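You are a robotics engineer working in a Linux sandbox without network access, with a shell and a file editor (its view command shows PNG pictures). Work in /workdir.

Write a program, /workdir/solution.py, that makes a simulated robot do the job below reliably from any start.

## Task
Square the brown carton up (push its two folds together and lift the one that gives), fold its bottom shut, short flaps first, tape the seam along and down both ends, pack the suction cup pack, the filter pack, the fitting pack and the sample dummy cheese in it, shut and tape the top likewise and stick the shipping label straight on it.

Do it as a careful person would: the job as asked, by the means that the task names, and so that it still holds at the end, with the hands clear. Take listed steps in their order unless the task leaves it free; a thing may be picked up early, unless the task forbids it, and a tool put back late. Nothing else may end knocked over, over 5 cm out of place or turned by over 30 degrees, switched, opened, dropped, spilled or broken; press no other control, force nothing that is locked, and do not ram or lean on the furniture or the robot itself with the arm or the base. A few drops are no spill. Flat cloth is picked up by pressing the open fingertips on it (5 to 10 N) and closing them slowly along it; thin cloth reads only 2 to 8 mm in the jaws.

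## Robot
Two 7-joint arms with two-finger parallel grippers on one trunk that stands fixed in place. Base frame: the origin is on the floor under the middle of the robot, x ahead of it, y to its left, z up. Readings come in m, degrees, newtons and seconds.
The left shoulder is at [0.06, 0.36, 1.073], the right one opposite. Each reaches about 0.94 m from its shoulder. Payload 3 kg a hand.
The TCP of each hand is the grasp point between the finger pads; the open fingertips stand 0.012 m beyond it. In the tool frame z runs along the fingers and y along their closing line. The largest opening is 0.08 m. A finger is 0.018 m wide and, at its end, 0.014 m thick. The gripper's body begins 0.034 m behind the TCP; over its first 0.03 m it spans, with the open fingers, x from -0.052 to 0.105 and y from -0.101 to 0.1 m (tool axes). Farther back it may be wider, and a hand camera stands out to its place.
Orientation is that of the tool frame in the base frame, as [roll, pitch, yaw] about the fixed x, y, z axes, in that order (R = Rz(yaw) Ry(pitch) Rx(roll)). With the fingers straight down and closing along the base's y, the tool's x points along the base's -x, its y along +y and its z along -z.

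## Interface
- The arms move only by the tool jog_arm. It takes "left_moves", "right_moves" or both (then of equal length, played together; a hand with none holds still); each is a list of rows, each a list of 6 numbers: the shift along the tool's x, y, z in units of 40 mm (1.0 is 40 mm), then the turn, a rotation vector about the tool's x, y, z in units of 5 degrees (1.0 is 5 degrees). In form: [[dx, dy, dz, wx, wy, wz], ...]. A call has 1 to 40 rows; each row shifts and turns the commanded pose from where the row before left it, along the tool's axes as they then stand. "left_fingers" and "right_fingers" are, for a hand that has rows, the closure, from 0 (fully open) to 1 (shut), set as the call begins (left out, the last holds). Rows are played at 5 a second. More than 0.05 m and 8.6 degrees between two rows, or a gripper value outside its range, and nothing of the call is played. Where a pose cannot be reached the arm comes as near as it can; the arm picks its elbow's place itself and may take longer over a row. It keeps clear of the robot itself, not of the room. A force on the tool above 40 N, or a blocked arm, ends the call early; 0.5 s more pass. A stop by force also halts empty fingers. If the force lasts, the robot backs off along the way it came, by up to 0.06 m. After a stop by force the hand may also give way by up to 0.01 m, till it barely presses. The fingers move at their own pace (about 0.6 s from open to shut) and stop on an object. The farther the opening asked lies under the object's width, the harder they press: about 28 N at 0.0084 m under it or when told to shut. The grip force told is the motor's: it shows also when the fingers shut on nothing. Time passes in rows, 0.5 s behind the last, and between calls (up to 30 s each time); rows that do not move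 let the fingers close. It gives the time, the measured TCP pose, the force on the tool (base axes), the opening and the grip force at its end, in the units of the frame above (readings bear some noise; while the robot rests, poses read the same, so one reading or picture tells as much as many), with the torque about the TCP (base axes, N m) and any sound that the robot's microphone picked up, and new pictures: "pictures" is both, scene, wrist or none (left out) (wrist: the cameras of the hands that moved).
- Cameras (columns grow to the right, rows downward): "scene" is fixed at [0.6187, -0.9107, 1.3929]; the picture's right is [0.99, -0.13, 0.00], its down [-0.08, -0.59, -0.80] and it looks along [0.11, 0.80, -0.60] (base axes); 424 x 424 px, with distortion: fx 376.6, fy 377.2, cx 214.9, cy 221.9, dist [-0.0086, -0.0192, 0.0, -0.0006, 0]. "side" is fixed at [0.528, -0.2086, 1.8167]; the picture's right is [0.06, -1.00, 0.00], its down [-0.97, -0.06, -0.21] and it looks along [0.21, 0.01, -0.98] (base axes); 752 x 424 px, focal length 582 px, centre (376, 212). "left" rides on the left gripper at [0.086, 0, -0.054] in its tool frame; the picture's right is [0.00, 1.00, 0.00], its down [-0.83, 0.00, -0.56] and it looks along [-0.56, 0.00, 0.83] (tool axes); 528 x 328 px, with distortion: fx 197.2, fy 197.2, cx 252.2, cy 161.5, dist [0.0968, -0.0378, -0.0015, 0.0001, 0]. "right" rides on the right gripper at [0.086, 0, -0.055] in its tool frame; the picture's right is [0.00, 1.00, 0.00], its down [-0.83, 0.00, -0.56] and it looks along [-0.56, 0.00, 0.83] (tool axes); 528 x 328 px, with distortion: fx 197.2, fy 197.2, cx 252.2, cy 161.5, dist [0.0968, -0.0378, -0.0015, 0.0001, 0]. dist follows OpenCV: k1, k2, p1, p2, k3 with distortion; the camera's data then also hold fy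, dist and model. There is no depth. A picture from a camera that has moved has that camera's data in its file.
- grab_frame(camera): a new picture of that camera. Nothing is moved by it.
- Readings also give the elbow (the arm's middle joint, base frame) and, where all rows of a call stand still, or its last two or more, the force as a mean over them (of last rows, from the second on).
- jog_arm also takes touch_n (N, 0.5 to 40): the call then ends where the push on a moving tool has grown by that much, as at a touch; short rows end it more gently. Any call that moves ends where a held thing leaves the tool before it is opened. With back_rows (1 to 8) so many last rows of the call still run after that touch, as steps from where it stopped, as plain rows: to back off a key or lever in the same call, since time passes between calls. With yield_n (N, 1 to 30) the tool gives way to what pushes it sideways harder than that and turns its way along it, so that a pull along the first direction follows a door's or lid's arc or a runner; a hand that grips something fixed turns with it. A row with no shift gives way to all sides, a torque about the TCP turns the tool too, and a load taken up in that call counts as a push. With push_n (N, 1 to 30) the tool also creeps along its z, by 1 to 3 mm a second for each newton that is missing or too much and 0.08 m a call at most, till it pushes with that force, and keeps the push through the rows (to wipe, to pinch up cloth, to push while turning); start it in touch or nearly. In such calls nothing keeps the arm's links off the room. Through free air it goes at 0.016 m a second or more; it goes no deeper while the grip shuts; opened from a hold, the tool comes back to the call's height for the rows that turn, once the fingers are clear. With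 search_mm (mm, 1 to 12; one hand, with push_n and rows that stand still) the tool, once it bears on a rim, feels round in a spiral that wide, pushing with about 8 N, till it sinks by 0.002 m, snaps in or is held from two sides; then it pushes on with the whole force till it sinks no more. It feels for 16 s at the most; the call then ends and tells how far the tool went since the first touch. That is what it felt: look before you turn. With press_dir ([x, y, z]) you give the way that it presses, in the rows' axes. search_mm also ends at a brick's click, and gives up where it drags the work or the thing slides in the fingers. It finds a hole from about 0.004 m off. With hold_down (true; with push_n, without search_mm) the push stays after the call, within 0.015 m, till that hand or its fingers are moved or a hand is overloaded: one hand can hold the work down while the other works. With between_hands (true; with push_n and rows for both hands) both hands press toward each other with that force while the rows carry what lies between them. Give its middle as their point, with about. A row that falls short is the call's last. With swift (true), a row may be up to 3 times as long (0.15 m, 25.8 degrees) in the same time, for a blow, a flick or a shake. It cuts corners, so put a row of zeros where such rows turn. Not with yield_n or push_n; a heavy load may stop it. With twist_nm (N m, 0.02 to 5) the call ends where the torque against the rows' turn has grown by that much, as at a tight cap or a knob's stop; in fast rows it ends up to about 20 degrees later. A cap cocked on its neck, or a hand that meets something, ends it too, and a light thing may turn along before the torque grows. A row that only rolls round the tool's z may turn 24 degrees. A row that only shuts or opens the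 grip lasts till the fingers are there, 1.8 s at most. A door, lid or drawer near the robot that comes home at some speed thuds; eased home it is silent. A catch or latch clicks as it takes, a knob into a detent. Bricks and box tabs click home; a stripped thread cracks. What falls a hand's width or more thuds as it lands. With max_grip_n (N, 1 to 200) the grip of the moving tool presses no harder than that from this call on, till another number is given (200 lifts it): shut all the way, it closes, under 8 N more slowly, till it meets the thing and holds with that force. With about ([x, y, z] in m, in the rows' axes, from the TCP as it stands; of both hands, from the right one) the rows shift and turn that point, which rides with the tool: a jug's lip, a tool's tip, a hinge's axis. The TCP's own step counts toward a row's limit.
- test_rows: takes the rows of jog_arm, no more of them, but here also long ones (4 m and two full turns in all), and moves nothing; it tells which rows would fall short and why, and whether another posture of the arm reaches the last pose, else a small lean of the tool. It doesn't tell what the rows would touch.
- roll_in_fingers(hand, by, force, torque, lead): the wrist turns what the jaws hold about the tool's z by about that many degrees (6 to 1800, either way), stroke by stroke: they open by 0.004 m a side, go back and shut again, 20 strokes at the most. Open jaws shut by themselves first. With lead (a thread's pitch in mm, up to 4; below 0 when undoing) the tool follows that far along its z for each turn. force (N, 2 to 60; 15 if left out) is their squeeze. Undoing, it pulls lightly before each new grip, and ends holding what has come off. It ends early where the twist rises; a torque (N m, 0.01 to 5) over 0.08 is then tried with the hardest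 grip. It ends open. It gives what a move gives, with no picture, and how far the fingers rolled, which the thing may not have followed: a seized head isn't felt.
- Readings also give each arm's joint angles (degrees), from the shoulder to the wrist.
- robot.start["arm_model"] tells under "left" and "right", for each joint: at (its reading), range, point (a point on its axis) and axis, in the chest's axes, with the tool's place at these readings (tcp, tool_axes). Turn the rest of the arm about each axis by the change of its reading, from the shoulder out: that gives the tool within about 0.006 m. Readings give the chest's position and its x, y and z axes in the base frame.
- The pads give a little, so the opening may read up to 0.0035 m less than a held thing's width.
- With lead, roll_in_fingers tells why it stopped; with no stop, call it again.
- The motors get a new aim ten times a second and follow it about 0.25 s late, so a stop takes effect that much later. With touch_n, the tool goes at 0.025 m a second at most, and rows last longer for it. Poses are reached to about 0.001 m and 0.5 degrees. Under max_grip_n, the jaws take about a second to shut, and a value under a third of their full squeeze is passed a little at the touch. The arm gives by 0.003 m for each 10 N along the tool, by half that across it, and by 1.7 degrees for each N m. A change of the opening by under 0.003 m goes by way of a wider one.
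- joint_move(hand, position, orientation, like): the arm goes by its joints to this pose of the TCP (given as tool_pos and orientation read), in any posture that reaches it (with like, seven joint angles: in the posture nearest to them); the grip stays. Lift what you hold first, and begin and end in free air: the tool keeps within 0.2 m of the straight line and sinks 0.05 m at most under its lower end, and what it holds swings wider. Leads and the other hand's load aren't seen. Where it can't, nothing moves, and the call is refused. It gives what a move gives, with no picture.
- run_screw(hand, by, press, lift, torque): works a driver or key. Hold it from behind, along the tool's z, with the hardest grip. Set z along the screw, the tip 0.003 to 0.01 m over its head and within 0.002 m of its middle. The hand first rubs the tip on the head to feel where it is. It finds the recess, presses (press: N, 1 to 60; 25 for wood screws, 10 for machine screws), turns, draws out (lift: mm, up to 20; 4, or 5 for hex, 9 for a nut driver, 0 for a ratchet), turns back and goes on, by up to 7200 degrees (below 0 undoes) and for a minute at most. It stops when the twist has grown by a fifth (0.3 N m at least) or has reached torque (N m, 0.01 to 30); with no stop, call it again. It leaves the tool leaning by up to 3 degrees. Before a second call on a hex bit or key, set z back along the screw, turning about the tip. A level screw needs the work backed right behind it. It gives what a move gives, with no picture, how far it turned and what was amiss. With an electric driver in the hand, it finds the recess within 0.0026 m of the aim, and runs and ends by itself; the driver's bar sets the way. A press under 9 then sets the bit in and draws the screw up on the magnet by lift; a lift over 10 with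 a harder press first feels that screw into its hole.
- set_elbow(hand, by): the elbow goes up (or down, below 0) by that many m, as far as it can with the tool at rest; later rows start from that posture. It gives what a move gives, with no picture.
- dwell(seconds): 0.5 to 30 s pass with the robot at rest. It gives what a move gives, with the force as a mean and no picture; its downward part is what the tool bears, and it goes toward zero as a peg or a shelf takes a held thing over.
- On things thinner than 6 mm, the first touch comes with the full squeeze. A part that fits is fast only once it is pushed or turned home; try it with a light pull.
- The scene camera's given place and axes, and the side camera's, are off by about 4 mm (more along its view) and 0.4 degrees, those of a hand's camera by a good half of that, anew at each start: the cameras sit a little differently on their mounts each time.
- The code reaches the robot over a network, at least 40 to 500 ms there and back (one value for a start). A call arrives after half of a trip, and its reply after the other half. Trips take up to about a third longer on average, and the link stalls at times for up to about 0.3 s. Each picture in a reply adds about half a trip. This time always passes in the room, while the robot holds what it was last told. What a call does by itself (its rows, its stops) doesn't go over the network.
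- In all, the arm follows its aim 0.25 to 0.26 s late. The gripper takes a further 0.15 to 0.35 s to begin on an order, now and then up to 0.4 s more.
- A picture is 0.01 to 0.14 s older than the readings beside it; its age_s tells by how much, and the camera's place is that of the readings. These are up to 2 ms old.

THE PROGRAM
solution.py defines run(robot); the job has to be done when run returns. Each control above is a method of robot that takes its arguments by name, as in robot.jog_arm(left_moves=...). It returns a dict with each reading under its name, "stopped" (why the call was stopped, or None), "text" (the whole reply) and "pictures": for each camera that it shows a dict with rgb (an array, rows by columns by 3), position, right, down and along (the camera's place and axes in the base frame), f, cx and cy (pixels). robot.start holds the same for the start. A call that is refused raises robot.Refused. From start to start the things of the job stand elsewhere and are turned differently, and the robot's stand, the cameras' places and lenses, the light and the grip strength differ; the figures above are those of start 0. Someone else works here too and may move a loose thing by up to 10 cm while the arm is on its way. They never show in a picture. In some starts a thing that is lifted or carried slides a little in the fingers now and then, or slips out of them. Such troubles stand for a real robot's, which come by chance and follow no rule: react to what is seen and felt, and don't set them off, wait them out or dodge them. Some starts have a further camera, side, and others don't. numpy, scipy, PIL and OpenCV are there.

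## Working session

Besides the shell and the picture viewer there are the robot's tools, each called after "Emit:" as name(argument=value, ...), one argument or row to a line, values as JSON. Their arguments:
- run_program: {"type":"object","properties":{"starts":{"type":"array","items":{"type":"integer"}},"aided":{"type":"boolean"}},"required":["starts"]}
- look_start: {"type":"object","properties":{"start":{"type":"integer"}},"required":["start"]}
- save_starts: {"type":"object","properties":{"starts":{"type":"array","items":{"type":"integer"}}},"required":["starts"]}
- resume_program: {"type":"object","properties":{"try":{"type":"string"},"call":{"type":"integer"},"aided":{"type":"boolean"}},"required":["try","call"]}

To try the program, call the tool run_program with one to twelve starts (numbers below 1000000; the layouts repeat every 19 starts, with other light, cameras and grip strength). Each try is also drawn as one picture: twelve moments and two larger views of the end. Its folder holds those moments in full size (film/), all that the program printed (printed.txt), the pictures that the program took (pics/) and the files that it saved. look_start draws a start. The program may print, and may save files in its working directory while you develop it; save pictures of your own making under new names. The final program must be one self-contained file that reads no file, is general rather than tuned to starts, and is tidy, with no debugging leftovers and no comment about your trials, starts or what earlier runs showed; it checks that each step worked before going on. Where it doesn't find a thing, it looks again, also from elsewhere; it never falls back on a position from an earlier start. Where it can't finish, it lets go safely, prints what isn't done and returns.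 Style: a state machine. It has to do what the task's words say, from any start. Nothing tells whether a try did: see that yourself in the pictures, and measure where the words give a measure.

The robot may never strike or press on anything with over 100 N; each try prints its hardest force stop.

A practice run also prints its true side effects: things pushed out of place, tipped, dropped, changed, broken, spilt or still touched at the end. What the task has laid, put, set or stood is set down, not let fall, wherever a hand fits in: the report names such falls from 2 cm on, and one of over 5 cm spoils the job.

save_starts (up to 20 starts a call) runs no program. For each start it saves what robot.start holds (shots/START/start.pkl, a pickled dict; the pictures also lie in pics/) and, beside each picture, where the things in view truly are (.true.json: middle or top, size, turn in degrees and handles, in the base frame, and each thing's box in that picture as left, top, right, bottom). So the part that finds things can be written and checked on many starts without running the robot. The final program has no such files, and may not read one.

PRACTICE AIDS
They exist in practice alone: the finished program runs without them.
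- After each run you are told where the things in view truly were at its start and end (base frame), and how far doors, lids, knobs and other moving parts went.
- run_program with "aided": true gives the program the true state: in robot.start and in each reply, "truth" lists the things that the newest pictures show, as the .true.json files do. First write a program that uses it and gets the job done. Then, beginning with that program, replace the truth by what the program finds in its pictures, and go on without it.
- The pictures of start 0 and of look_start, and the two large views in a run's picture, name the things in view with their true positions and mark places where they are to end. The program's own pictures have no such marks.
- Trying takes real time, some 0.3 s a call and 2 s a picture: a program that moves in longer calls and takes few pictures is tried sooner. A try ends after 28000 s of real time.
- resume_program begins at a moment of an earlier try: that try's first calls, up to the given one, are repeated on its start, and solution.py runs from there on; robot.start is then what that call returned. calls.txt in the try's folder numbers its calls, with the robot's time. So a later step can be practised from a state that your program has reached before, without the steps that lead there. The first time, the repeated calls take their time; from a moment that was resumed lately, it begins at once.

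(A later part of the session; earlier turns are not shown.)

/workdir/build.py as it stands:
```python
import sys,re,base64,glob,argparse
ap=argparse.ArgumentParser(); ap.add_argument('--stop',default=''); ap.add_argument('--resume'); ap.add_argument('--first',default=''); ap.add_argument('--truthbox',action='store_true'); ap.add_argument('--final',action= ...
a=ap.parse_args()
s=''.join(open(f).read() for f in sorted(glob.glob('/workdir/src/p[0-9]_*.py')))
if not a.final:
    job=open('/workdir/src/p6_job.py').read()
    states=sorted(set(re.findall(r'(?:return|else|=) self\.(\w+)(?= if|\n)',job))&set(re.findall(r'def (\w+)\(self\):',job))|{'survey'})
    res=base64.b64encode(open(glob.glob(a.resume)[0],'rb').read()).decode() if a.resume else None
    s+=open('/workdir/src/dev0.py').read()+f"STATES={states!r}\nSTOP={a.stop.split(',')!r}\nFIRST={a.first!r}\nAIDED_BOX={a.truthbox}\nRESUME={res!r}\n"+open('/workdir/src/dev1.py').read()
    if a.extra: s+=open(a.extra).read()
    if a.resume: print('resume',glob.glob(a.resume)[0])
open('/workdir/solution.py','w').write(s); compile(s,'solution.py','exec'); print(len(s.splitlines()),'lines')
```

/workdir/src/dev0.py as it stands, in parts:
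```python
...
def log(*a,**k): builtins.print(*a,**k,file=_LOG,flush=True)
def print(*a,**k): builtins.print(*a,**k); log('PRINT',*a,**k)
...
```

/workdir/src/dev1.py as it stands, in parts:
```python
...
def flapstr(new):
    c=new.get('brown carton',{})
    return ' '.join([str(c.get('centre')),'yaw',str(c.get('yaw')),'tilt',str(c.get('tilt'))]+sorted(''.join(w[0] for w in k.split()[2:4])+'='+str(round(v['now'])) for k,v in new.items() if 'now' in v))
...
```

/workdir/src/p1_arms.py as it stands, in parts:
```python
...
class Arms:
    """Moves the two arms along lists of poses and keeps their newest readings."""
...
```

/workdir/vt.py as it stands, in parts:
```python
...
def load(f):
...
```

View /workdir/v/a.png

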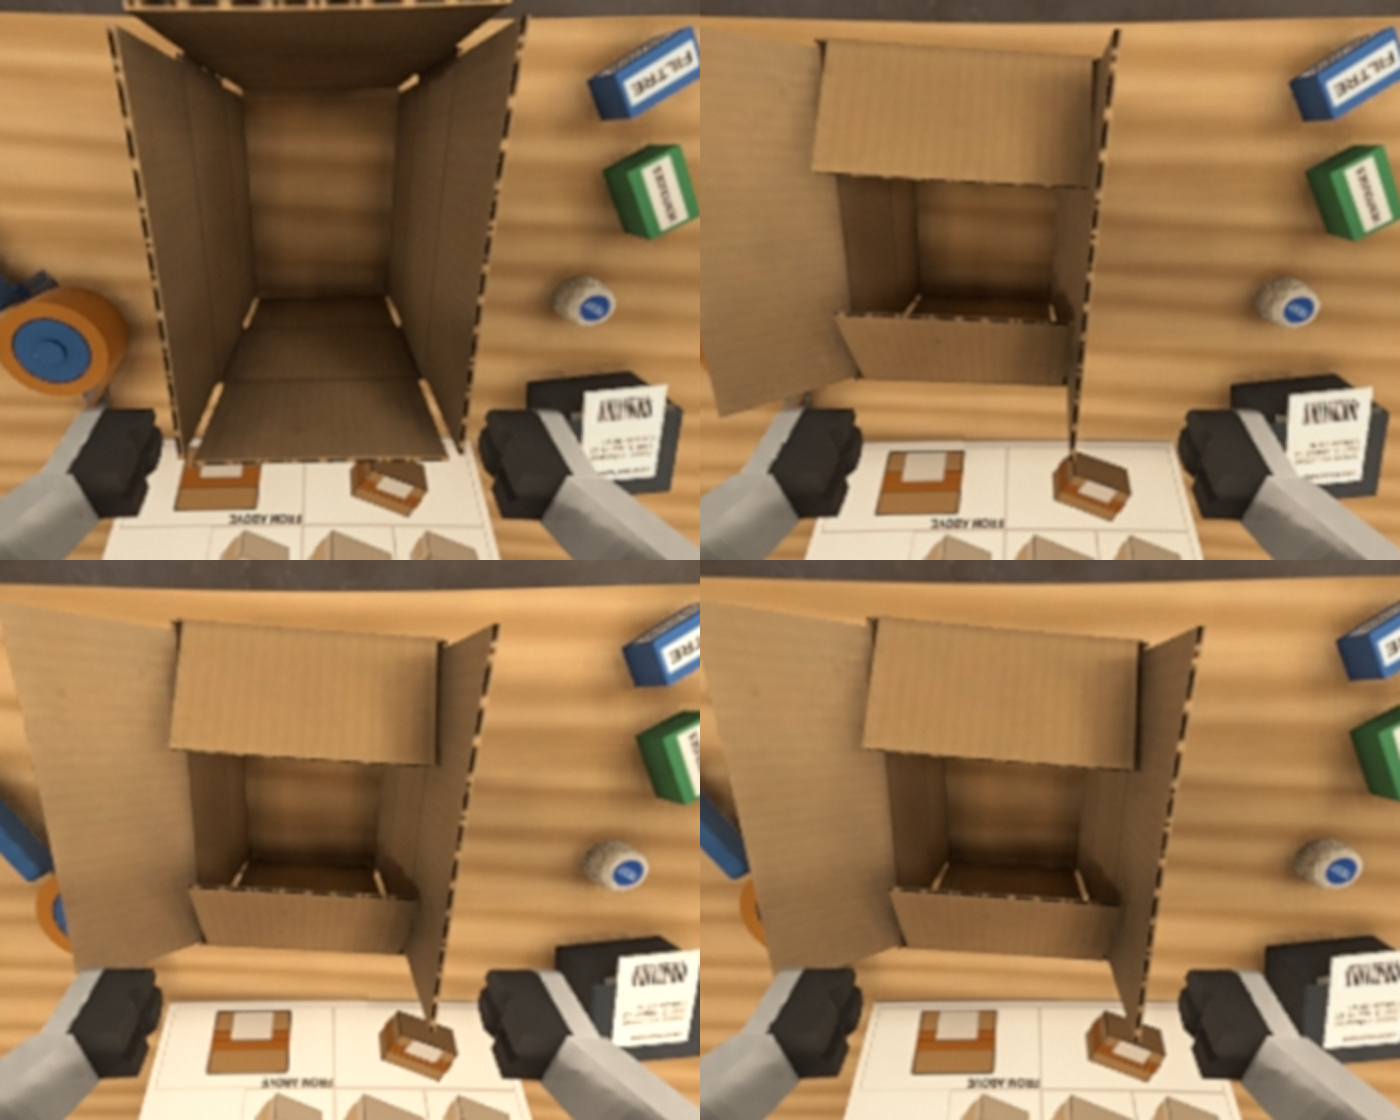

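```bash
cd /workdir; for f in runs/058_start*/log.txt runs/055_start*/log.txt; do echo $f $(grep -m1 -E "spread_flaps:16[0-9]+ " $f | grep -oE "F\[[^]]*\]" | tr '\n' ' ') '|' $(grep -m1 -A3 "fold_left_flap:" $f | grep -oE "[LR]\[[^]]*\] F\[[^]]*\]" | head -3| tr '\n' ' '); done; awk '/STATE take_gun/{f=1} f' runs/058_start114/log.txt | cut -c1-250 | head -80
```

```text
runs/058_start103/log.txt F[0.2 -1.0 5.2] F[-1.4 0.7 4.7] | R[0.696 -0.256 0.917] F[-0.9 -0.3 3.9] L[0.712 -0.136 0.971] F[-0.8 2.7 -0.3] L[0.715 -0.171 0.932] F[0.8 2.7 5.5]
runs/058_start104/log.txt F[0.9 -2.6 6.6] F[-2.1 1.3 6.0] | R[0.694 -0.234 0.916] F[0.9 1.0 4.4] L[0.713 -0.116 0.971] F[1.0 2.6 -0.2] L[0.714 -0.151 0.933] F[0.3 3.0 5.3]
runs/058_start105/log.txt F[-0.7 1.4 5.3] F[1.7 0.5 5.2] | R[0.690 -0.263 0.916] F[-1.2 0.0 4.0] L[0.711 -0.148 0.972] F[0.8 2.2 0.2] L[0.712 -0.184 0.933] F[0.1 5.3 5.1]
runs/058_start106/log.txt F[-1.2 0.4 5.3] F[-0.7 0.6 5.9] | R[0.697 -0.254 0.917] F[-1.3 0.0 5.3] L[0.714 -0.139 0.970] F[0.9 2.2 0.4] L[0.715 -0.173 0.933] F[-1.6 4.8 6.1]
runs/058_start107/log.txt F[0.0 0.4 4.6] F[0.2 1.1 4.5] | R[0.693 -0.266 0.915] F[-1.0 -0.7 5.4] L[0.710 -0.150 0.971] F[-0.4 2.8 0.1] L[0.713 -0.186 0.932] F[0.6 4.2 5.5]
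runs/058_start108/log.txt F[1.7 -0.2 5.6] F[-1.3 0.9 5.5] | R[0.693 -0.254 0.917] F[-0.3 -0.7 4.0] L[0.712 -0.135 0.971] F[0.7 2.3 -0.2] L[0.713 -0.172 0.931] F[-0.2 2.6 4.9]
runs/058_start109/log.txt F[-0.3 0.4 5.0] F[-0.9 0.2 4.2] | R[0.693 -0.254 0.917] F[-0.6 -0.4 4.0] L[0.712 -0.137 0.971] F[0.9 2.1 -1.1] L[0.713 -0.173 0.931] F[-0.1 2.2 5.9]
runs/058_start110/log.txt F[-1.7 -2.1 5.6] F[-1.2 0.4 4.9] | R[0.693 -0.255 0.916] F[-0.5 -1.9 4.3] L[0.714 -0.137 0.973] F[1.0 2.6 -0.8] L[0.714 -0.172 0.934] F[0.5 3.3 4.7]
runs/058_start111/log.txt F[-0.4 -1.8 5.0] F[0.6 0.7 5.8] | R[0.696 -0.255 0.917] F[-0.4 -0.1 4.3] L[0.715 -0.135 0.970] F[1.0 1.7 -1.1] L[0.716 -0.172 0.931] F[0.1 1.8 6.6]
runs/058_start112/log.txt F[0.7 0.6 7.9] F[0.6 -0.9 3.1] | R[0.691 -0.255 0.918] F[1.4 -1.0 3.8] L[0.713 -0.137 0.970] F[0.4 3.0 0.4] L[0.714 -0.157 0.960] F[0.8 3.8 4.5]
runs/058_start113/log.txt F[0.9 -0.6 6.8] F[0.7 1.7 6.2] | R[0.695 -0.255 0.917] F[1.2 -0.3 4.6] L[0.713 -0.137 0.971] F[0.9 1.6 -1.1] L[0.715 -0.173 0.933] F[1.7 3.0 5.1]
runs/058_start114/log.txt F[1.3 -0.4 4.6] F[-1.2 2.6 6.3] | R[0.697 -0.255 0.917] F[-0.5 0.9 4.3] L[0.715 -0.137 0.971] F[0.6 1.7 0.4] L[0.714 -0.173 0.932] F[0.8 2.5 4.5]
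runs/055_start100/log.txt | R[0.694 -0.255 0.916] F[-0.4 -0.1 5.0] L[0.715 -0.138 0.972] F[0.8 1.6 -1.1] L[0.716 -0.173 0.933] F[0.3 2.2 5.1]
runs/055_start101/log.txt | R[0.677 -0.293 0.915] F[0.6 0.2 4.9] L[0.696 -0.175 0.971] F[-0.1 2.9 -0.1] L[0.698 -0.212 0.933] F[-0.9 2.6 5.3]
runs/055_start102/log.txt | R[0.694 -0.257 0.915] F[2.3 1.2 5.1] L[0.713 -0.138 0.971] F[-0.7 2.3 0.1] L[0.713 -0.175 0.933] F[-1.7 2.7 4.9]
runs/055_start91/log.txt | R[0.694 -0.255 0.918] F[-1.5 -0.8 2.9] L[0.711 -0.136 0.971] F[0.4 0.9 1.6] L[0.713 -0.172 0.933] F[1.3 -0.1 7.3]
runs/055_start92/log.txt | R[0.693 -0.257 0.917] F[2.3 -0.6 5.7] L[0.711 -0.137 0.972] F[0.4 2.4 -0.9] L[0.713 -0.173 0.934] F[0.0 3.3 5.5]
runs/055_start93/log.txt | R[0.696 -0.255 0.916] F[-0.4 -0.9 4.7] L[0.715 -0.138 0.971] F[0.4 2.0 -0.4] L[0.715 -0.172 0.933] F[1.1 4.7 5.4]
runs/055_start94/log.txt | R[0.695 -0.256 0.915] F[1.5 -0.1 4.9] L[0.716 -0.135 0.970] F[0.5 1.6 2.7] L[0.716 -0.171 0.930] F[1.0 1.2 5.9]
runs/055_start95/log.txt | R[0.694 -0.254 0.917] F[0.6 -0.3 3.8] L[0.711 -0.135 0.973] F[-0.1 2.9 -0.6] L[0.711 -0.172 0.933] F[-0.1 3.8 4.7]
runs/055_start96/log.txt | R[0.693 -0.255 0.915] F[-1.9 0.4 4.2] L[0.712 -0.136 0.970] F[0.0 2.4 0.0] L[0.712 -0.172 0.931] F[-0.9 3.1 5.3]
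runs/055_start97/log.txt | R[0.695 -0.255 0.917] F[-1.9 0.4 4.0] L[0.713 -0.140 0.971] F[0.4 2.1 -1.3] L[0.712 -0.174 0.935] F[-0.1 5.4 6.2]
runs/055_start98/log.txt | R[0.690 -0.258 0.916] F[-0.9 0.5 4.7] L[0.714 -0.139 0.970] F[1.0 2.7 0.1] L[0.715 -0.174 0.931] F[1.3 2.1 5.9]
runs/055_start99/log.txt | R[0.692 -0.254 0.918] F[-1.4 -1.5 3.9] L[0.711 -0.138 0.971] F[0.2 1.8 0.2] L[0.711 -0.173 0.932] F[1.0 2.3 3.9]
STATE take_gun call 94 t=283 05:18:38
# 95 travel:1257 t=288 R[0.683 -0.557 0.991] F[-0.3 0.6 0.4] w0.0796 g0 q[-25 33 12 82 -10 81 -12]
# 96 look right ['see_gun', 'look_from']
    find gun (array([ 0.6315, -0.5571,  0.7399]), np.float64(1.0), 0.82) None
# 97 travel_down:1443 t=292 R[0.660 -0.556 0.802] F[-0.2 0.3 -0.1] w0.0561 g0 q[-35 36 16 122 -1 3 -23]
# 98 reach_in:1281 t=294 R[0.658 -0.556 0.769] F[-0.7 0.7 0.0] w0.0561 g0 q[-34 41 15 120 -2 -0 -24]
# 99 take_gun:1724 t=297 R[0.657 -0.557 0.770] F[0.7 0.1 3.0] w0.0220 g23 q[-34 41 15 120 -2 -0 -24]
# 100 take_gun:1727 t=299 R[0.656 -0.556 0.878] F[0.1 -1.2 -4.1] w0.0220 g23 q[-39 26 20 125 0 11 -23]
STATE aim_gun call 100 t=299 05:19:02
# 101 aim_gun:1772 t=302 R[0.670 -0.412 0.950] F[0.2 1.2 0.3] w0.0001 g18 q[-39 18 32 121 28 35 6] STOP stopped in row 9 (right hand): the held thing left the tool; the commanded pose is now the measured one
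PRINT aim_gun: stopped in row 9 (right hand): the held thing left the tool; the commanded pose is now the measured one
STATE return_gun call 101 t=302 05:19:07
# 102 travel:1257 t=306 R[0.685 -0.556 0.993] F[-0.9 -0.7 0.1] w0.0800 g0 q[-34 34 24 82 -16 82 -8]
# 103 look right ['see_gun', 'look_from']
    find gun (array([ 0.5626, -0.5664,  0.7399]), np.float64(12.2), 0.88) None
STATE take_gun call 103 t=306 05:19:12
# 104 travel:1257 t=308 R[0.616 -0.555 0.991] F[-0.1 0.3 -0.3] w0.0800 g0 q[-38 21 23 102 -13 74 -10]
# 105 look right ['see_gun', 'look_from']
    find gun (array([ 0.561 , -0.5638,  0.7399]), np.float64(10.5), 0.84) None
# 106 travel_down:1443 t=313 R[0.586 -0.560 0.799] F[0.2 0.1 0.4] w0.0560 g0 q[-52 32 28 134 -0 -1 -40]
# 107 reach_in:1281 t=315 R[0.587 -0.560 0.769] F[0.3 -1.0 0.1] w0.0560 g0 q[-48 37 24 133 -1 -4 -40]
# 108 take_gun:1724 t=317 R[0.587 -0.559 0.769] F[-0.6 0.4 0.3] w0.0218 g23 q[-49 37 24 133 -1 -4 -40]
# 109 take_gun:1727 t=321 R[0.588 -0.559 0.879] F[0.3 0.7 -3.9] w0.0218 g22 q[-60 21 37 136 3 9 -40]
STATE aim_gun call 109 t=321 05:19:34
# 110 aim_gun:1772 t=328 R[0.814 -0.204 1.154] F[-0.7 0.1 -2.8] w0.0218 g23 q[-24 41 40 68 26 66 80]
# 111 look left ['g', 'aim_gun']
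    roller 0.0025 tilt 41.0 None
# 112 aim_gun:1778 t=331 R[0.813 -0.205 1.154] F[-0.2 0.3 -3.8] w0.0218 g23 q[-24 40 40 68 25 66 81]
# 113 look left ['g', 'aim_gun']
    roller -0.0005 tilt 41.68535621427132 None
# 114 aim_gun:1783 t=334 R[0.839 -0.205 1.075] F[-0.1 -0.6 -3.8] w0.0218 g22 q[-17 53 36 54 21 72 86]
# 115 roller_touch:1763 t=335 R[0.838 -0.205 1.076] F[0.0 0.9 0.0] w0.0229 g0 q[-17 52 36 56 22 72 85] >>heard: thud STOP touch
    rollerplace 0.1323 -0.0466
STATE tape_far_half call 115 t=335 05:20:03
    rollerplace 0.1205 -0.0466
# 116 roll_on_end:1802 t=336 R[0.833 -0.205 1.075] F[0.0 0.4 0.7] w0.0000 g12 q[-18 51 36 58 22 71 85]
# 117 roll_on_end:1802 t=338 R[0.831 -0.205 1.076] F[-1.0 0.6 0.1] w0.0000 g12 q[-18 51 36 59 22 71 85]
# 118 roll_on_end:1802 t=340 R[0.827 -0.205 1.076] F[-0.4 -0.1 -0.5] w0.0000 g12 q[-19 50 36 61 23 70 84]
# 119 roll_on_end:1802 t=341 R[0.824 -0.205 1.076] F[-0.9 -0.1 0.7] w0.0000 g12 q[-20 49 36 63 23 70 84]
# 120 roll_on_end:1802 t=344 R[0.820 -0.204 1.086] F[-0.1 0.0 1.3] w0.0000 g12 q[-20 47 37 64 24 70 84]
# 121 roll_on_end:1802 t=346 R[0.817 -0.206 1.096] F[0.4 -0.7 -0.4] w0.0000 g12 q[-20 46 37 64 24 70 85]
# 122 roll_on_end:1802 t=348 R[0.813 -0.206 1.105] F[-0.2 -0.2 0.3] w0.0000 g12 q[-21 44 37 66 25 70 84]
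# 123 roll_on_end:1802 t=350 R[0.810 -0.206 1.116] F[0.6 -1.2 0.1] w0.0000 g12 q[-22 44 37 66 25 71 85]
# 124 tape_far_half:1822 t=352 R[0.822 -0.203 1.116] F[-0.6 -0.1 0.2] w0.0000 g12 q[-21 43 38 67 25 65 79]
# 125 tape_far_half:1825 t=355 R[0.789 -0.204 1.144] F[0.3 -0.6 -0.2] w0.0000 g13 q[-26 35 40 77 30 64 77]
# 126 roller_touch:1763 t=357 R[0.788 -0.204 1.125] F[-0.2 0.5 -0.6] w0.0000 g12 q[-26 35 40 80 30 61 76]
PRINT tape_far_half: the tape gun's roller has missed the carton
# 127 open_and_rise:1239 t=359 L[0.606 -0.214 0.928] F[-0.6 -2.3 15.7] w0.0743 g0 q[59 45 -12 80 -23 39 68]
# 128 open_and_rise:1241 t=361 L[0.588 -0.213 0.968] F[-0.1 0.6 -1.1] w0.0765 g0 q[60 40 -12 83 -24 42 68]
# 129 travel:1257 t=364 L[0.662 0.182 1.083] F[0.2 0.0 -0.3] w0.0764 g0 q[23 24 -10 82 7 89 12]
STATE return_gun call 129 t=364 05:20:39
# 130 travel:1257 t=369 R[0.685 -0.556 0.992] F[-0.6 0.3 0.4] w0.0798 g0 q[-38 35 29 82 -19 82 -6]
# 131 look right ['see_gun', 'look_from']
    find gun None None
# 132 travel:1257 t=371 R[0.662 -0.601 1.081] F[-0.5 -0.2 -0.2] w0.0798 g0 q[-42 31 30 76 -18 92 -12]
# 133 look right ['see_gun', 'look_from']
    find gun None None
# 134 travel:1257 t=374 R[0.723 -0.519 1.082] F[0.0 -0.2 -0.7] w0.0798 g0 q[-30 40 29 60 -20 99 -5]
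# 135 look right ['see_gun', 'look_from']
    find gun None None
# 136 travel:1257 t=376 R[0.670 -0.712 1.077] F[0.1 0.2 -0.6] w0.0798 g0 q[-41 45 26 51 -23 101 -22]
# 137 look right ['see_gun', 'look_from']
    find gun None None
STATE fetch_gun call 137 t=376 05:20:56
# 138 travel:1257 t=380 R[0.708 -0.210 1.093] F[0.1 0.8 0.1] w0.0798 g0 q[-12 37 38 67 -16 97 22]
# 139 look right ['see_box', 'look_from']
    box [ 0.6994 -0.2056  0.9119] yaw 1.8 skew 2.6 score 0.46 ajar 0.018
    box [ 0.6768 -0.2064  0.9119] yaw 1.8 skew 2.6 score 0.51 ajar 0.11
# 140 travel:1257 t=385 R[0.683 -0.577 1.078] F[0.5 -0.9 0.5] w0.0798 g0 q[-39 34 31 72 -19 93 -9]
# 141 look right ['see_fallen_gun', 'look_from']
    fallen gun None None
# 142 travel:1257 t=389 R[0.756 -0.329 1.077] F[0.2 -0.1 -0.2] w0.0798 g0 q[-13 47 31 50 -19 103 10]
# 143 look right ['see_fallen_gun', 'look_from']
    fallen gun None None
# 144 travel:1257 t=393 R[0.799 -0.303 1.083] F[-0.5 0.6 -0.6] w0.0798 g0 q[-13 46 39 56 -41 90 -71]
# 145 look right ['see_fallen_gun', 'look_from']
    fallen gun None None
# 146 travel:1257 t=398 R[0.623 -0.407 1.082] F[-0.7 0.5 -0.6] w0.0798 g0 q[-36 14 35 99 -8 84 1]
# 147 look right ['see_fallen_gun', 'look_from']
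    fallen gun None None
```

```bash
cd /workdir; rm -f v/a.png; ls runs/058_start114/film; python3 - <<'E'
import cv2,glob,numpy as np,pickle,os
ims=[]
for n in (139,141,143,145,147,149):
    p=pickle.load(open('runs/058_start114/shot_%03d_right.pkl'%n,'rb')); im=cv2.imdecode(p['rgb'],1)[:,:,::-1]
    ims.append(cv2.resize(im[::-1,::-1],None,fx=1.3,fy=1.3,interpolation=cv2.INTER_CUBIC))
W=np.vstack([np.hstack(ims[:2]),np.hstack(ims[2:4]),np.hstack(ims[4:])])
f=sorted(glob.glob('runs/058_start114/film/*'))[-1]; im=cv2.imread(f); print(im.shape)
cv2.imwrite('v/a.png',W)
E
cat > /tmp/tr.py <<'E'

_mv=Arms.move
def _traced(self,*a,**k):
    try: return _mv(self,*a,**k)
    finally:
        self.robot.fresh={}; self.robot.grab_frame(camera='scene'); T=dict(self.robot.fresh)
        log('    truth',flapstr(T),[T[k]['centre'] for k in T if k.endswith('wall')])
Arms.move=_traced
E
python3 build.py --resume 'runs/058_start112/state_047*' --stop fold_right_flap,see_again --extra /tmp/tr.py; sed -n 45,50p runs/058_start112/calls.txt | cut -c1-150
```

```text
00_0s.png
01_25s.png
02_55s.png
03_81s.png
04_119s.png
05_154s.png
06_198s.png
07_237s.png
08_297s.png
09_350s.png
10_434s.png
11_507s.png
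(400, 640, 3)
resume runs/058_start112/state_047_spread_flaps.pkl
2324 lines
45 147.4 s jog_arm
46 153.0 s jog_arm
47 153.2 s grab_frame
48 158.0 s jog_arm
49 160.0 s jog_arm
50 163.9 s jog_arm
```

View /workdir/v/a.png

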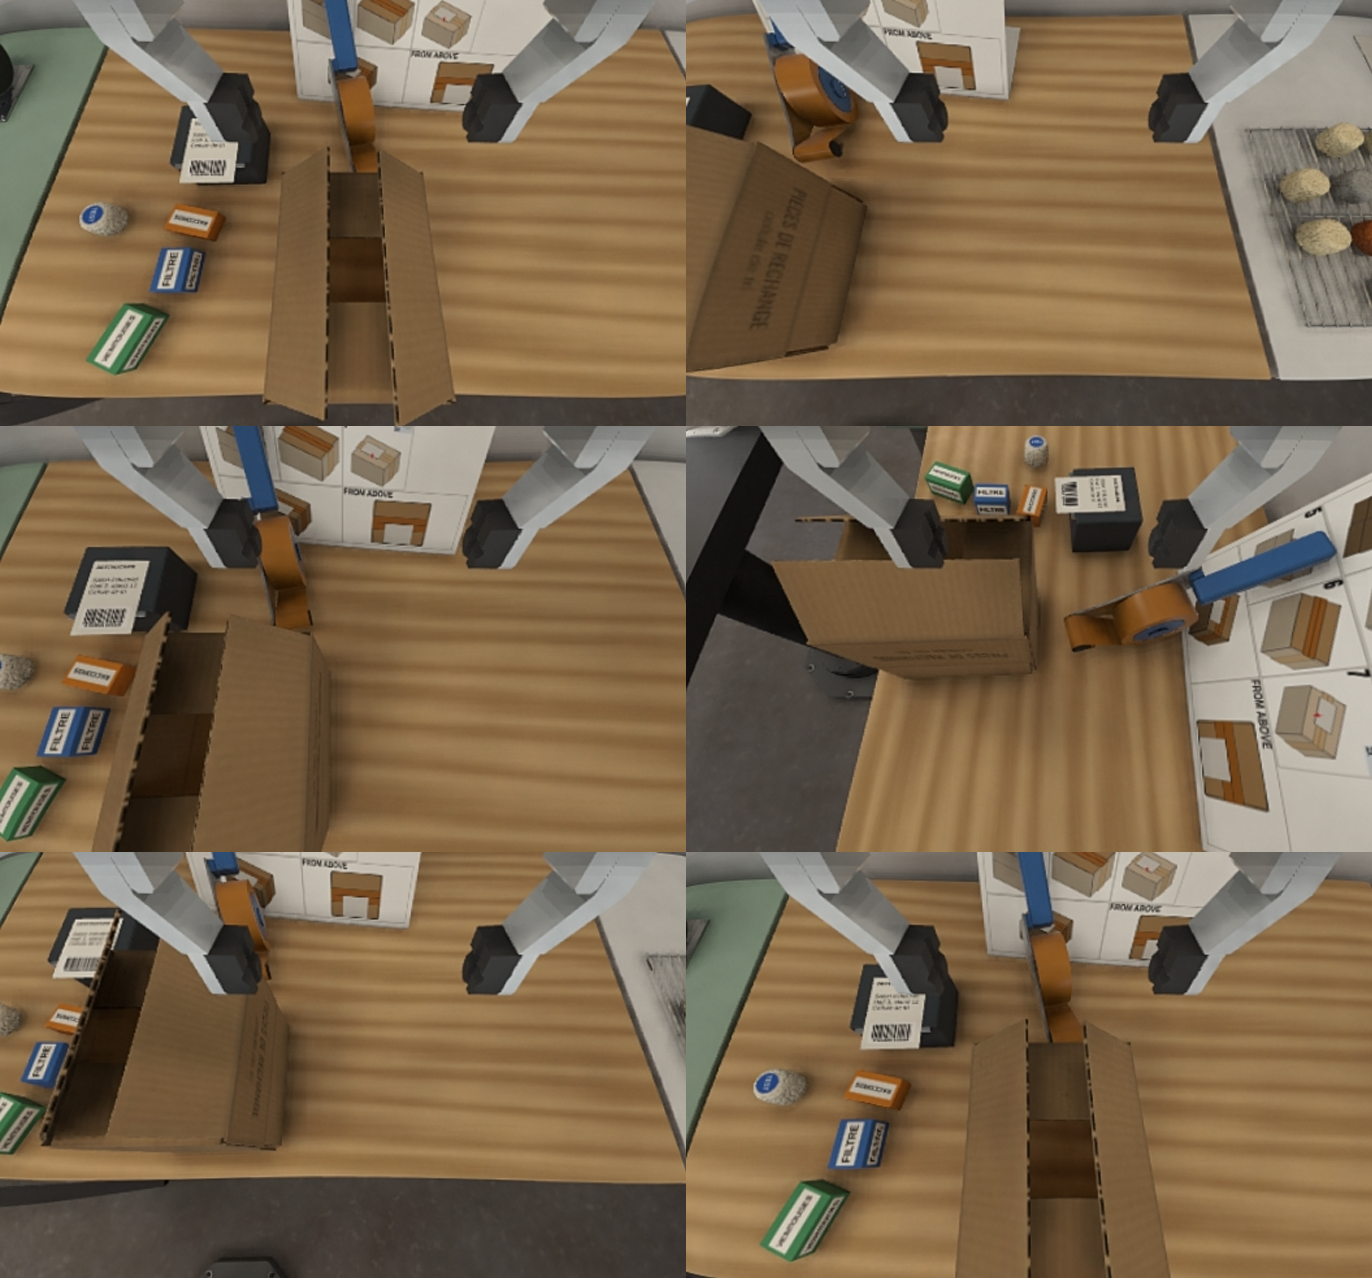

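Emit:
resume_program(
  try="058_start112",
  call=47,
  aided=true,
)

```text
start 112: the program ran to its end; ended at 216 s after 42 calls; force stops 0; side effects: sp carton back bottom is still touched; picture: runs/059_start112/film.png
truly, at the start (base frame, m): brown carton middle [0.681, -0.142, 0.742], turned -52.0 degrees; suction cup pack middle [0.679, 0.108, 0.758], turned -149.0 degrees; brown carton inside top [0.648, -0.168, 0.818], turned -52.0 degrees; filter pack middle [0.581, 0.072, 0.76], turned -57.0 degrees; fitting pack middle [0.727, 0.279, 0.754], turned 126.0 degrees; sample dummy cheese middle [0.794, 0.072, 0.758], turned -120.0 degrees; shipping label middle [0.921, 0.101, 0.815], turned -82.0 degrees; brown carton left bottom flap middle [0.598, -0.169, 0.748], turned to 0.0 degrees (shut 90.0, open 0.0); brown carton front bottom flap middle [0.613, -0.195, 0.742], turned to 0.0 degrees (shut 90.0, open 0.0); brown carton left wall middle [0.663, -0.118, 0.748], turned to 2.0 degrees (shut 90.0, open 0.0); brown carton back bottom flap middle [0.705, -0.313, 0.751], turned to 0.0 degrees (shut 90.0, open 0.0); brown carton left top flap middle [0.728, -0.068, 0.748], turned to 0.0 degrees (shut 90.0, open 0.0); brown carton back wall middle [0.773, -0.261, 0.751], turned to 178.0 degrees (shut 90.0, open 0.0); brown carton front top flap middle [0.75, -0.089, 0.742], turned to 0.0 degrees (shut 90.0, open 0.0)
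truly, at the end (base frame, m): brown carton middle [0.692, -0.29, 0.864], turned 0.0 degrees; suction cup pack middle [0.679, 0.108, 0.758], turned -149.0 degrees; brown carton inside top [0.692, -0.213, 0.906], turned 0.0 degrees; filter pack middle [0.581, 0.072, 0.76], turned -57.0 degrees; fitting pack middle [0.727, 0.279, 0.754], turned 126.0 degrees; sample dummy cheese middle [0.794, 0.072, 0.758], turned -120.0 degrees; shipping label middle [0.921, 0.101, 0.815], turned -82.0 degrees; brown carton back bottom flap middle [0.694, -0.174, 0.914], turned to 87.8 degrees (shut 90.0, open 0.0); brown carton right bottom flap middle [0.762, -0.213, 0.908], turned to 89.6 degrees (shut 90.0, open 0.0); brown carton back wall middle [0.694, -0.136, 0.864], turned to 90.8 degrees (shut 90.0, open 0.0); brown carton front bottom flap middle [0.692, -0.321, 0.934], turned to -54.3 degrees (shut 90.0, open 0.0); brown carton left bottom flap middle [0.625, -0.213, 0.909], turned to 89.5 degrees (shut 90.0, open 0.0); brown carton right wall middle [0.8, -0.213, 0.864], turned to 89.2 degrees (shut 90.0, open 0.0); brown carton left wall middle [0.586, -0.212, 0.864], turned to 89.2 degrees (shut 90.0, open 0.0); brown carton back top flap middle [0.694, -0.137, 0.778], turned to 1.3 degrees (shut 90.0, open 0.0); brown carton right top flap middle [0.8, -0.213, 0.781], turned to -0.0 degrees (shut 90.0, open 0.0)
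truly, parts that move: brown carton left bottom flap turns from 90 (shut) to 0 (open) degrees: 0 at the start, -5.4 to 108.2 on the way, 89.5 at the end; brown carton front bottom flap turns from 90 (shut) to 0 (open) degrees: 0 at the start, -107.6 to 0.2 on the way, -54.3 at the end; brown carton left wall turns from 90 (shut) to 0 (open) degrees: 2 at the start, 2 to 135 on the way, 89.2 at the end; brown carton back bottom flap turns from 90 (shut) to 0 (open) degrees: 0 at the start, -109.8 to 87.8 on the way, 87.8 at the end; brown carton left top flap turns from 90 (shut) to 0 (open) degrees: 0 at the start, 0 to 0 on the way, 0 at the end; brown carton back wall turns from 90 (shut) to 0 (open) degrees: 178 at the start, 45 to 178 on the way, 90.8 at the end; brown carton front top flap turns from 90 (shut) to 0 (open) degrees: 0 at the start, -1.8 to 3.8 on the way, 3.8 at the end; brown carton back top flap turns from 90 (shut) to 0 (open) degrees: 0 at the start, -0.5 to 1.3 on the way, 1.3 at the end
Not done: shut and tape its bottom; pack the suction cup pack; pack the filter pack; pack the fitting pack; pack the sample dummy cheese; shut and tape its top; stick the label on
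```

```bash
cd /workdir; grep -v "look scene" runs/059_start112/log.txt | cut -c1-330; python3 build.py
```

```text
STATE spread_flaps call 47 t=153 05:47:55
# 48 _traced:2320 t=158 L[0.682 -0.157 1.006] F[-0.3 0.3 -1.1] w0.0482 g0 q[17 47 28 70 6 49 -59] R[0.675 -0.266 1.008] F[-0.3 0.6 -0.7] w0.0477 g0 q[-8 17 10 109 32 58 -106]
    truth [0.695, -0.288, 0.864] yaw 0.0 tilt 90 bb=0 bt=0 bw=89 fb=0 ft=1 lb=-2 lw=91 rb=-1 rw=91 [[0.691, -0.134, 0.864], [0.586, -0.211, 0.864], [0.8, -0.211, 0.864]]
# 50 _traced:2320 t=160 L[0.675 -0.155 0.974] F[0.1 -1.0 1.0] w0.0483 g0 q[17 47 28 74 6 45 -60] R[0.679 -0.266 0.974] F[0.3 0.4 0.0] w0.0477 g0 q[-7 20 10 109 33 55 -108]
    truth [0.694, -0.288, 0.864] yaw 0.0 tilt 90 bb=0 bt=0 bw=89 fb=0 ft=1 lb=-2 lw=91 rb=-1 rw=91 [[0.691, -0.134, 0.864], [0.585, -0.211, 0.864], [0.799, -0.21, 0.864]]
# 52 _traced:2320 t=164 L[0.677 -0.079 0.910] F[0.1 -1.2 6.5] w0.0483 g0 q[23 47 16 74 -9 57 -52] R[0.676 -0.343 0.911] F[-0.1 0.4 5.3] w0.0478 g1 q[2 23 -1 112 8 44 -95]
    truth [0.692, -0.286, 0.864] yaw 0.0 tilt 90 bb=-110 bt=0 bw=90 fb=-108 ft=1 lb=-1 lw=90 rb=-1 rw=90 [[0.691, -0.132, 0.864], [0.585, -0.209, 0.864], [0.798, -0.209, 0.864]]
# 54 _traced:2320 t=166 L[0.677 -0.077 0.987] F[-0.4 0.3 0.7] w0.0482 g0 q[23 42 17 71 -8 65 -52] R[0.677 -0.343 0.986] F[0.5 1.5 -0.4] w0.0477 g0 q[2 17 -1 110 7 54 -93]
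    truth [0.692, -0.286, 0.864] yaw 0.0 tilt 90 bb=-56 bt=0 bw=90 fb=-54 ft=1 lb=-1 lw=90 rb=-1 rw=90 [[0.691, -0.132, 0.864], [0.584, -0.209, 0.864], [0.798, -0.208, 0.864]]
STATE fold_short_flaps call 55 t=166 05:48:15
# 56 _traced:2320 t=170 L[0.664 0.179 1.083] F[0.8 -0.4 0.7] w0.0482 g0 q[14 24 1 81 3 89 15] R[0.662 -0.600 1.082] F[0.5 0.3 0.7] w0.0477 g0 q[-6 29 -19 76 3 90 -24]
    truth [0.692, -0.286, 0.864] yaw 0.0 tilt 90 bb=-56 bt=0 bw=90 fb=-54 lb=-1 rb=-1 [[0.691, -0.132, 0.864]]
# 58 _traced:2320 t=173 L[0.539 -0.212 0.965] F[0.0 0.4 -1.0] w0.0565 g0 q[56 33 -2 95 -61 40 100]
    truth [0.692, -0.286, 0.864] yaw 0.0 tilt 90 bb=-56 bt=0 bw=90 fb=-54 ft=1 lb=-1 lt=0 lw=90 rb=-1 [[0.584, -0.209, 0.864], [0.691, -0.132, 0.864]]
# 60 _traced:2320 t=176 R[0.819 -0.310 1.007] F[-0.7 0.1 -1.3] w0.0557 g0 q[11 45 -12 61 9 75 0]
    truth [0.692, -0.286, 0.864] yaw 0.0 tilt 90 bb=-56 bw=90 fb=-54 lb=-1 lt=0 lw=90 rb=-1 rt=0 rw=90 [[0.584, -0.209, 0.864], [0.798, -0.208, 0.864], [0.691, -0.132, 0.864]]
# 62 _traced:2320 t=180 R[0.818 -0.212 1.000] F[-0.4 0.0 -0.5] w0.0557 g0 q[6 49 9 55 -7 77 14]
    truth [0.692, -0.286, 0.864] yaw 0.0 tilt 90 bb=-56 bw=90 fb=-54 lb=-1 lt=0 lw=90 rb=-1 rt=0 rw=90 [[0.584, -0.209, 0.864], [0.798, -0.208, 0.864], [0.691, -0.132, 0.864]]
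# 64 _traced:2320 t=182 L[0.556 -0.208 0.963] F[-0.2 0.0 -0.3] w0.0565 g0 q[55 34 -2 94 -61 39 98] R[0.819 -0.211 0.968] F[-0.2 -0.3 1.0] w0.0557 g0 q[6 50 9 58 -7 72 14]
    truth [0.692, -0.286, 0.864] yaw 0.0 tilt 90 bb=-56 bw=90 fb=-54 lb=-1 lt=0 lw=90 rb=-1 rt=0 rw=90 [[0.584, -0.209, 0.864], [0.798, -0.208, 0.864], [0.691, -0.132, 0.864]]
# 66 _traced:2320 t=186 L[0.617 -0.210 0.931] F[2.1 -1.3 5.5] w0.0561 g0 q[51 44 -3 83 -59 36 94] R[0.759 -0.209 0.929] F[-2.8 0.8 4.3] w0.0557 g0 q[4 38 11 85 -8 58 17]
    truth [0.69, -0.285, 0.864] yaw 1.0 tilt 90 bb=-56 bw=91 fb=-54 lb=80 lt=0 lw=89 rb=82 rt=0 rw=89 [[0.583, -0.209, 0.864], [0.797, -0.207, 0.864], [0.69, -0.131, 0.864]]
# 68 _traced:2320 t=188 L[0.615 -0.209 0.914] F[2.9 0.2 3.9] w0.0564 g0 q[52 45 -4 83 -60 36 96] R[0.763 -0.209 0.913] F[-4.7 -1.2 4.7] w0.0557 g0 q[4 40 11 84 -8 57 17]
    truth [0.691, -0.285, 0.864] yaw 1.0 tilt 90 bb=-56 bw=90 fb=-54 lb=108 lt=0 lw=90 rb=110 rt=0 rw=90 [[0.584, -0.209, 0.864], [0.798, -0.207, 0.864], [0.691, -0.131, 0.864]]
# 70 wait:267 t=191 L[0.615 -0.209 0.914] F[3.1 0.6 3.9] w0.0564 g0 q[52 45 -4 83 -60 36 96] R[0.763 -0.209 0.913] F[-4.2 1.2 4.6] w0.0557 g0 q[4 40 11 84 -8 57 17]
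    truth [0.691, -0.285, 0.864] 1.0 90 bb=-56 bw=90 fb=-54 lb=108 lt=0 lw=90 rb=110 rt=0 rw=90
# 72 _traced:2320 t=192 L[0.613 -0.209 0.941] F[1.3 -0.2 0.1] w0.0565 g0 q[52 42 -3 84 -59 37 93] R[0.763 -0.210 0.946] F[0.0 0.0 -0.2] w0.0557 g0 q[4 38 11 83 -8 60 16]
    truth [0.691, -0.285, 0.864] yaw 0.0 tilt 90 bb=-56 bw=90 fb=-54 lb=63 lt=0 lw=90 rb=62 rt=0 rw=90 [[0.584, -0.209, 0.864], [0.798, -0.207, 0.864], [0.691, -0.131, 0.864]]
# 74 _traced:2320 t=195 R[0.818 -0.211 0.997] F[0.1 -0.3 -0.7] w0.0557 g0 q[6 49 10 56 -8 76 14]
    truth [0.691, -0.285, 0.864] yaw 1.0 tilt 90 bb=-56 bw=91 fb=-54 ft=0 lb=63 lt=0 lw=89 rb=62 rw=89 [[0.584, -0.209, 0.864], [0.691, -0.131, 0.864], [0.798, -0.207, 0.864]]
# 76 _traced:2320 t=198 R[0.664 -0.602 1.081] F[0.3 -1.2 0.4] w0.0557 g0 q[-21 29 1 75 -6 91 -19]
    truth [0.692, -0.285, 0.864] yaw 1.0 tilt 90 bb=-56 bt=1 bw=91 fb=-54 ft=0 lb=63 lt=0 lw=89 rb=62 [[0.585, -0.209, 0.864], [0.692, -0.132, 0.864]]
# 78 _traced:2320 t=200 L[0.537 -0.211 0.964] F[0.7 1.2 -0.5] w0.0564 g0 q[57 33 -3 96 -61 40 100]
    truth [0.692, -0.285, 0.864] yaw 1.0 tilt 90 bb=-56 bt=1 bw=91 fb=-54 ft=0 lb=61 lt=0 lw=89 rb=62 [[0.585, -0.209, 0.864], [0.692, -0.132, 0.864]]
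STATE fold_left_flap call 79 t=200 05:49:12
# 80 _traced:2320 t=205 L[0.712 -0.039 0.935] F[0.2 -0.2 -0.1] w0.0243 g0 q[-14 56 53 89 -2 35 -72] R[0.691 -0.255 0.978] F[-0.4 -0.1 0.0] w0.0799 g0 q[-12 22 24 104 -11 55 -73]
    truth [0.692, -0.285, 0.864] yaw 1.0 tilt 90 bb=-56 bt=1 bw=91 fb=-54 ft=0 lb=61 lw=89 rb=62 rw=89 [[0.692, -0.132, 0.864], [0.585, -0.209, 0.864], [0.799, -0.207, 0.864]]
# 82 _traced:2320 t=208 R[0.690 -0.254 0.918] F[-1.2 -0.4 5.3] w0.0795 g0 q[-10 28 22 106 -13 49 -72]
    truth [0.692, -0.285, 0.864] yaw 1.0 tilt 90 bb=-56 bw=91 fb=-54 ft=0 lb=95 lt=0 lw=89 rb=95 rw=89 [[0.693, -0.131, 0.864], [0.586, -0.21, 0.864], [0.799, -0.207, 0.864]]
# 84 _traced:2320 t=211 L[0.712 -0.138 0.969] F[0.4 2.2 -0.2] w0.0243 g0 q[-5 63 56 77 0 33 -71]
    truth [0.692, -0.285, 0.864] yaw 0.0 tilt 88 bb=21 bw=91 fb=-54 ft=-2 lb=96 lt=0 lw=89 rb=96 rw=89 [[0.693, -0.132, 0.869], [0.586, -0.209, 0.866], [0.799, -0.207, 0.866]]
# 86 _traced:2320 t=215 L[0.711 -0.174 0.931] F[0.4 0.8 5.5] w0.0240 g1 q[2 69 54 70 -1 32 -71]
    truth [0.692, -0.29, 0.864] yaw 0.0 tilt 90 bb=87 bt=1 bw=91 fb=-54 ft=4 lb=94 lw=89 rb=94 rw=89 [[0.694, -0.136, 0.864], [0.8, -0.213, 0.864], [0.586, -0.212, 0.864]]
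# 88 _traced:2320 t=216 R[0.690 -0.255 0.995] F[-0.4 0.2 -0.3] w0.0797 g0 q[-12 21 24 103 -10 58 -74]
    truth [0.692, -0.29, 0.864] yaw 0.0 tilt 90 bb=88 bt=1 bw=91 fb=-54 lb=90 lw=89 rb=90 rt=0 rw=89 [[0.694, -0.136, 0.864], [0.8, -0.213, 0.864], [0.586, -0.212, 0.864]]
STATE fold_right_flap call 89 t=216 05:49:37
PRINT Not done: shut and tape its bottom; pack the suction cup pack; pack the filter pack; pack the fitting pack; pack the sample dummy cheese; shut and tape its top; stick the label on
END t=216 calls 89
2316 lines
```

```bash
cd /workdir; cp solution.py /tmp/solution_dev.py; cat > solution.py <<'E'
def run(robot):
    r = robot.grab_frame(camera="scene")
    t = r["truth"]
    t = t["things"] if isinstance(t, dict) else t
    for x in t:
        if "carton" in x["name"]: print(x["name"], x.get("centre"), x.get("tilt"), x.get("now"))
    robot.grab_frame(camera="right"); robot.grab_frame(camera="left")
E
```

```text
(no output)
```

Emit:
resume_program(
  try="058_start112",
  call=66,
  aided=true,
)

```text
start 112: the program ran to its end; ended at 209 s after 3 calls; force stops 0; side effects: sp carton left bottom is still touched; sp carton back bottom is still touched; sp carton right bottom is still touched; picture: runs/060_start112/film.png
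truly, at the start (base frame, m): brown carton middle [0.681, -0.142, 0.742], turned -52.0 degrees; suction cup pack middle [0.679, 0.108, 0.758], turned -149.0 degrees; brown carton inside top [0.648, -0.168, 0.818], turned -52.0 degrees; filter pack middle [0.581, 0.072, 0.76], turned -57.0 degrees; fitting pack middle [0.727, 0.279, 0.754], turned 126.0 degrees; sample dummy cheese middle [0.794, 0.072, 0.758], turned -120.0 degrees; shipping label middle [0.921, 0.101, 0.815], turned -82.0 degrees; brown carton left bottom flap middle [0.598, -0.169, 0.748], turned to 0.0 degrees (shut 90.0, open 0.0); brown carton front bottom flap middle [0.613, -0.195, 0.742], turned to 0.0 degrees (shut 90.0, open 0.0); brown carton left wall middle [0.663, -0.118, 0.748], turned to 2.0 degrees (shut 90.0, open 0.0); brown carton back bottom flap middle [0.705, -0.313, 0.751], turned to 0.0 degrees (shut 90.0, open 0.0); brown carton left top flap middle [0.728, -0.068, 0.748], turned to 0.0 degrees (shut 90.0, open 0.0); brown carton back wall middle [0.773, -0.261, 0.751], turned to 178.0 degrees (shut 90.0, open 0.0); brown carton front top flap middle [0.75, -0.089, 0.742], turned to 0.0 degrees (shut 90.0, open 0.0)
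truly, at the end (base frame, m): brown carton middle [0.693, -0.285, 0.864], turned 1.0 degrees; brown carton inside top [0.693, -0.21, 0.909], turned 1.0 degrees; filter pack middle [0.581, 0.072, 0.76], turned -57.0 degrees; fitting pack middle [0.727, 0.279, 0.754], turned 126.0 degrees; sample dummy cheese middle [0.794, 0.072, 0.758], turned -120.0 degrees; shipping label middle [0.921, 0.101, 0.815], turned -82.0 degrees; brown carton back bottom flap middle [0.695, -0.148, 0.952], turned to 21.5 degrees (shut 90.0, open 0.0); brown carton front bottom flap middle [0.694, -0.318, 0.934], turned to -52.7 degrees (shut 90.0, open 0.0); brown carton left bottom flap middle [0.625, -0.211, 0.907], turned to 95.7 degrees (shut 90.0, open 0.0); brown carton right bottom flap middle [0.763, -0.208, 0.908], turned to 94.4 degrees (shut 90.0, open 0.0); brown carton back wall middle [0.695, -0.132, 0.869], turned to 91.3 degrees (shut 90.0, open 0.0); brown carton left wall middle [0.587, -0.209, 0.866], turned to 88.7 degrees (shut 90.0, open 0.0); brown carton right wall middle [0.801, -0.207, 0.866], turned to 88.7 degrees (shut 90.0, open 0.0); brown carton front top flap middle [0.693, -0.283, 0.778], turned to -1.6 degrees (shut 90.0, open 0.0); brown carton left top flap middle [0.587, -0.207, 0.784], turned to 0.0 degrees (shut 90.0, open 0.0); brown carton right top flap middle [0.801, -0.205, 0.784], turned to -0.0 degrees (shut 90.0, open 0.0)
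truly, parts that move: brown carton left bottom flap turns from 90 (shut) to 0 (open) degrees: 0 at the start, -1.5 to 112.4 on the way, 95.7 at the end; brown carton front bottom flap turns from 90 (shut) to 0 (open) degrees: 0 at the start, -105.5 to 0 on the way, -52.7 at the end; brown carton left wall turns from 90 (shut) to 0 (open) degrees: 2 at the start, 2 to 91.4 on the way, 88.7 at the end; brown carton back bottom flap turns from 90 (shut) to 0 (open) degrees: 0 at the start, -113.3 to 21.5 on the way, 21.5 at the end; brown carton left top flap turns from 90 (shut) to 0 (open) degrees: 0 at the start, 0 to 0 on the way, 0 at the end; brown carton back wall turns from 90 (shut) to 0 (open) degrees: 178 at the start, 88.6 to 178 on the way, 91.3 at the end; brown carton front top flap turns from 90 (shut) to 0 (open) degrees: 0 at the start, -1.7 to 1.1 on the way, -1.6 at the end; brown carton right bottom flap turns from 90 (shut) to 0 (open) degrees: -0.8 at the start, -0.8 to 106.4 on the way, 94.4 at the end
brown carton [0.693, -0.285, 0.864] 88 None
brown carton inside None None None
brown carton back bottom flap [0.695, -0.149, 0.952] None 21.5
brown carton front bottom flap [0.694, -0.318, 0.934] None -52.7
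brown carton left bottom flap [0.625, -0.211, 0.907] None 95.7
brown carton right bottom flap [0.763, -0.208, 0.908] None 94.4
brown carton back wall [0.695, -0.132, 0.869] None 91.3
brown carton left wall [0.587, -0.21, 0.867] None 88.7
brown carton right wall [0.801, -0.207, 0.867] None 88.7
brown carton front top flap [0.693, -0.283, 0.778] None -1.7
brown carton left top flap [0.587, -0.207, 0.784] None 0.0
```

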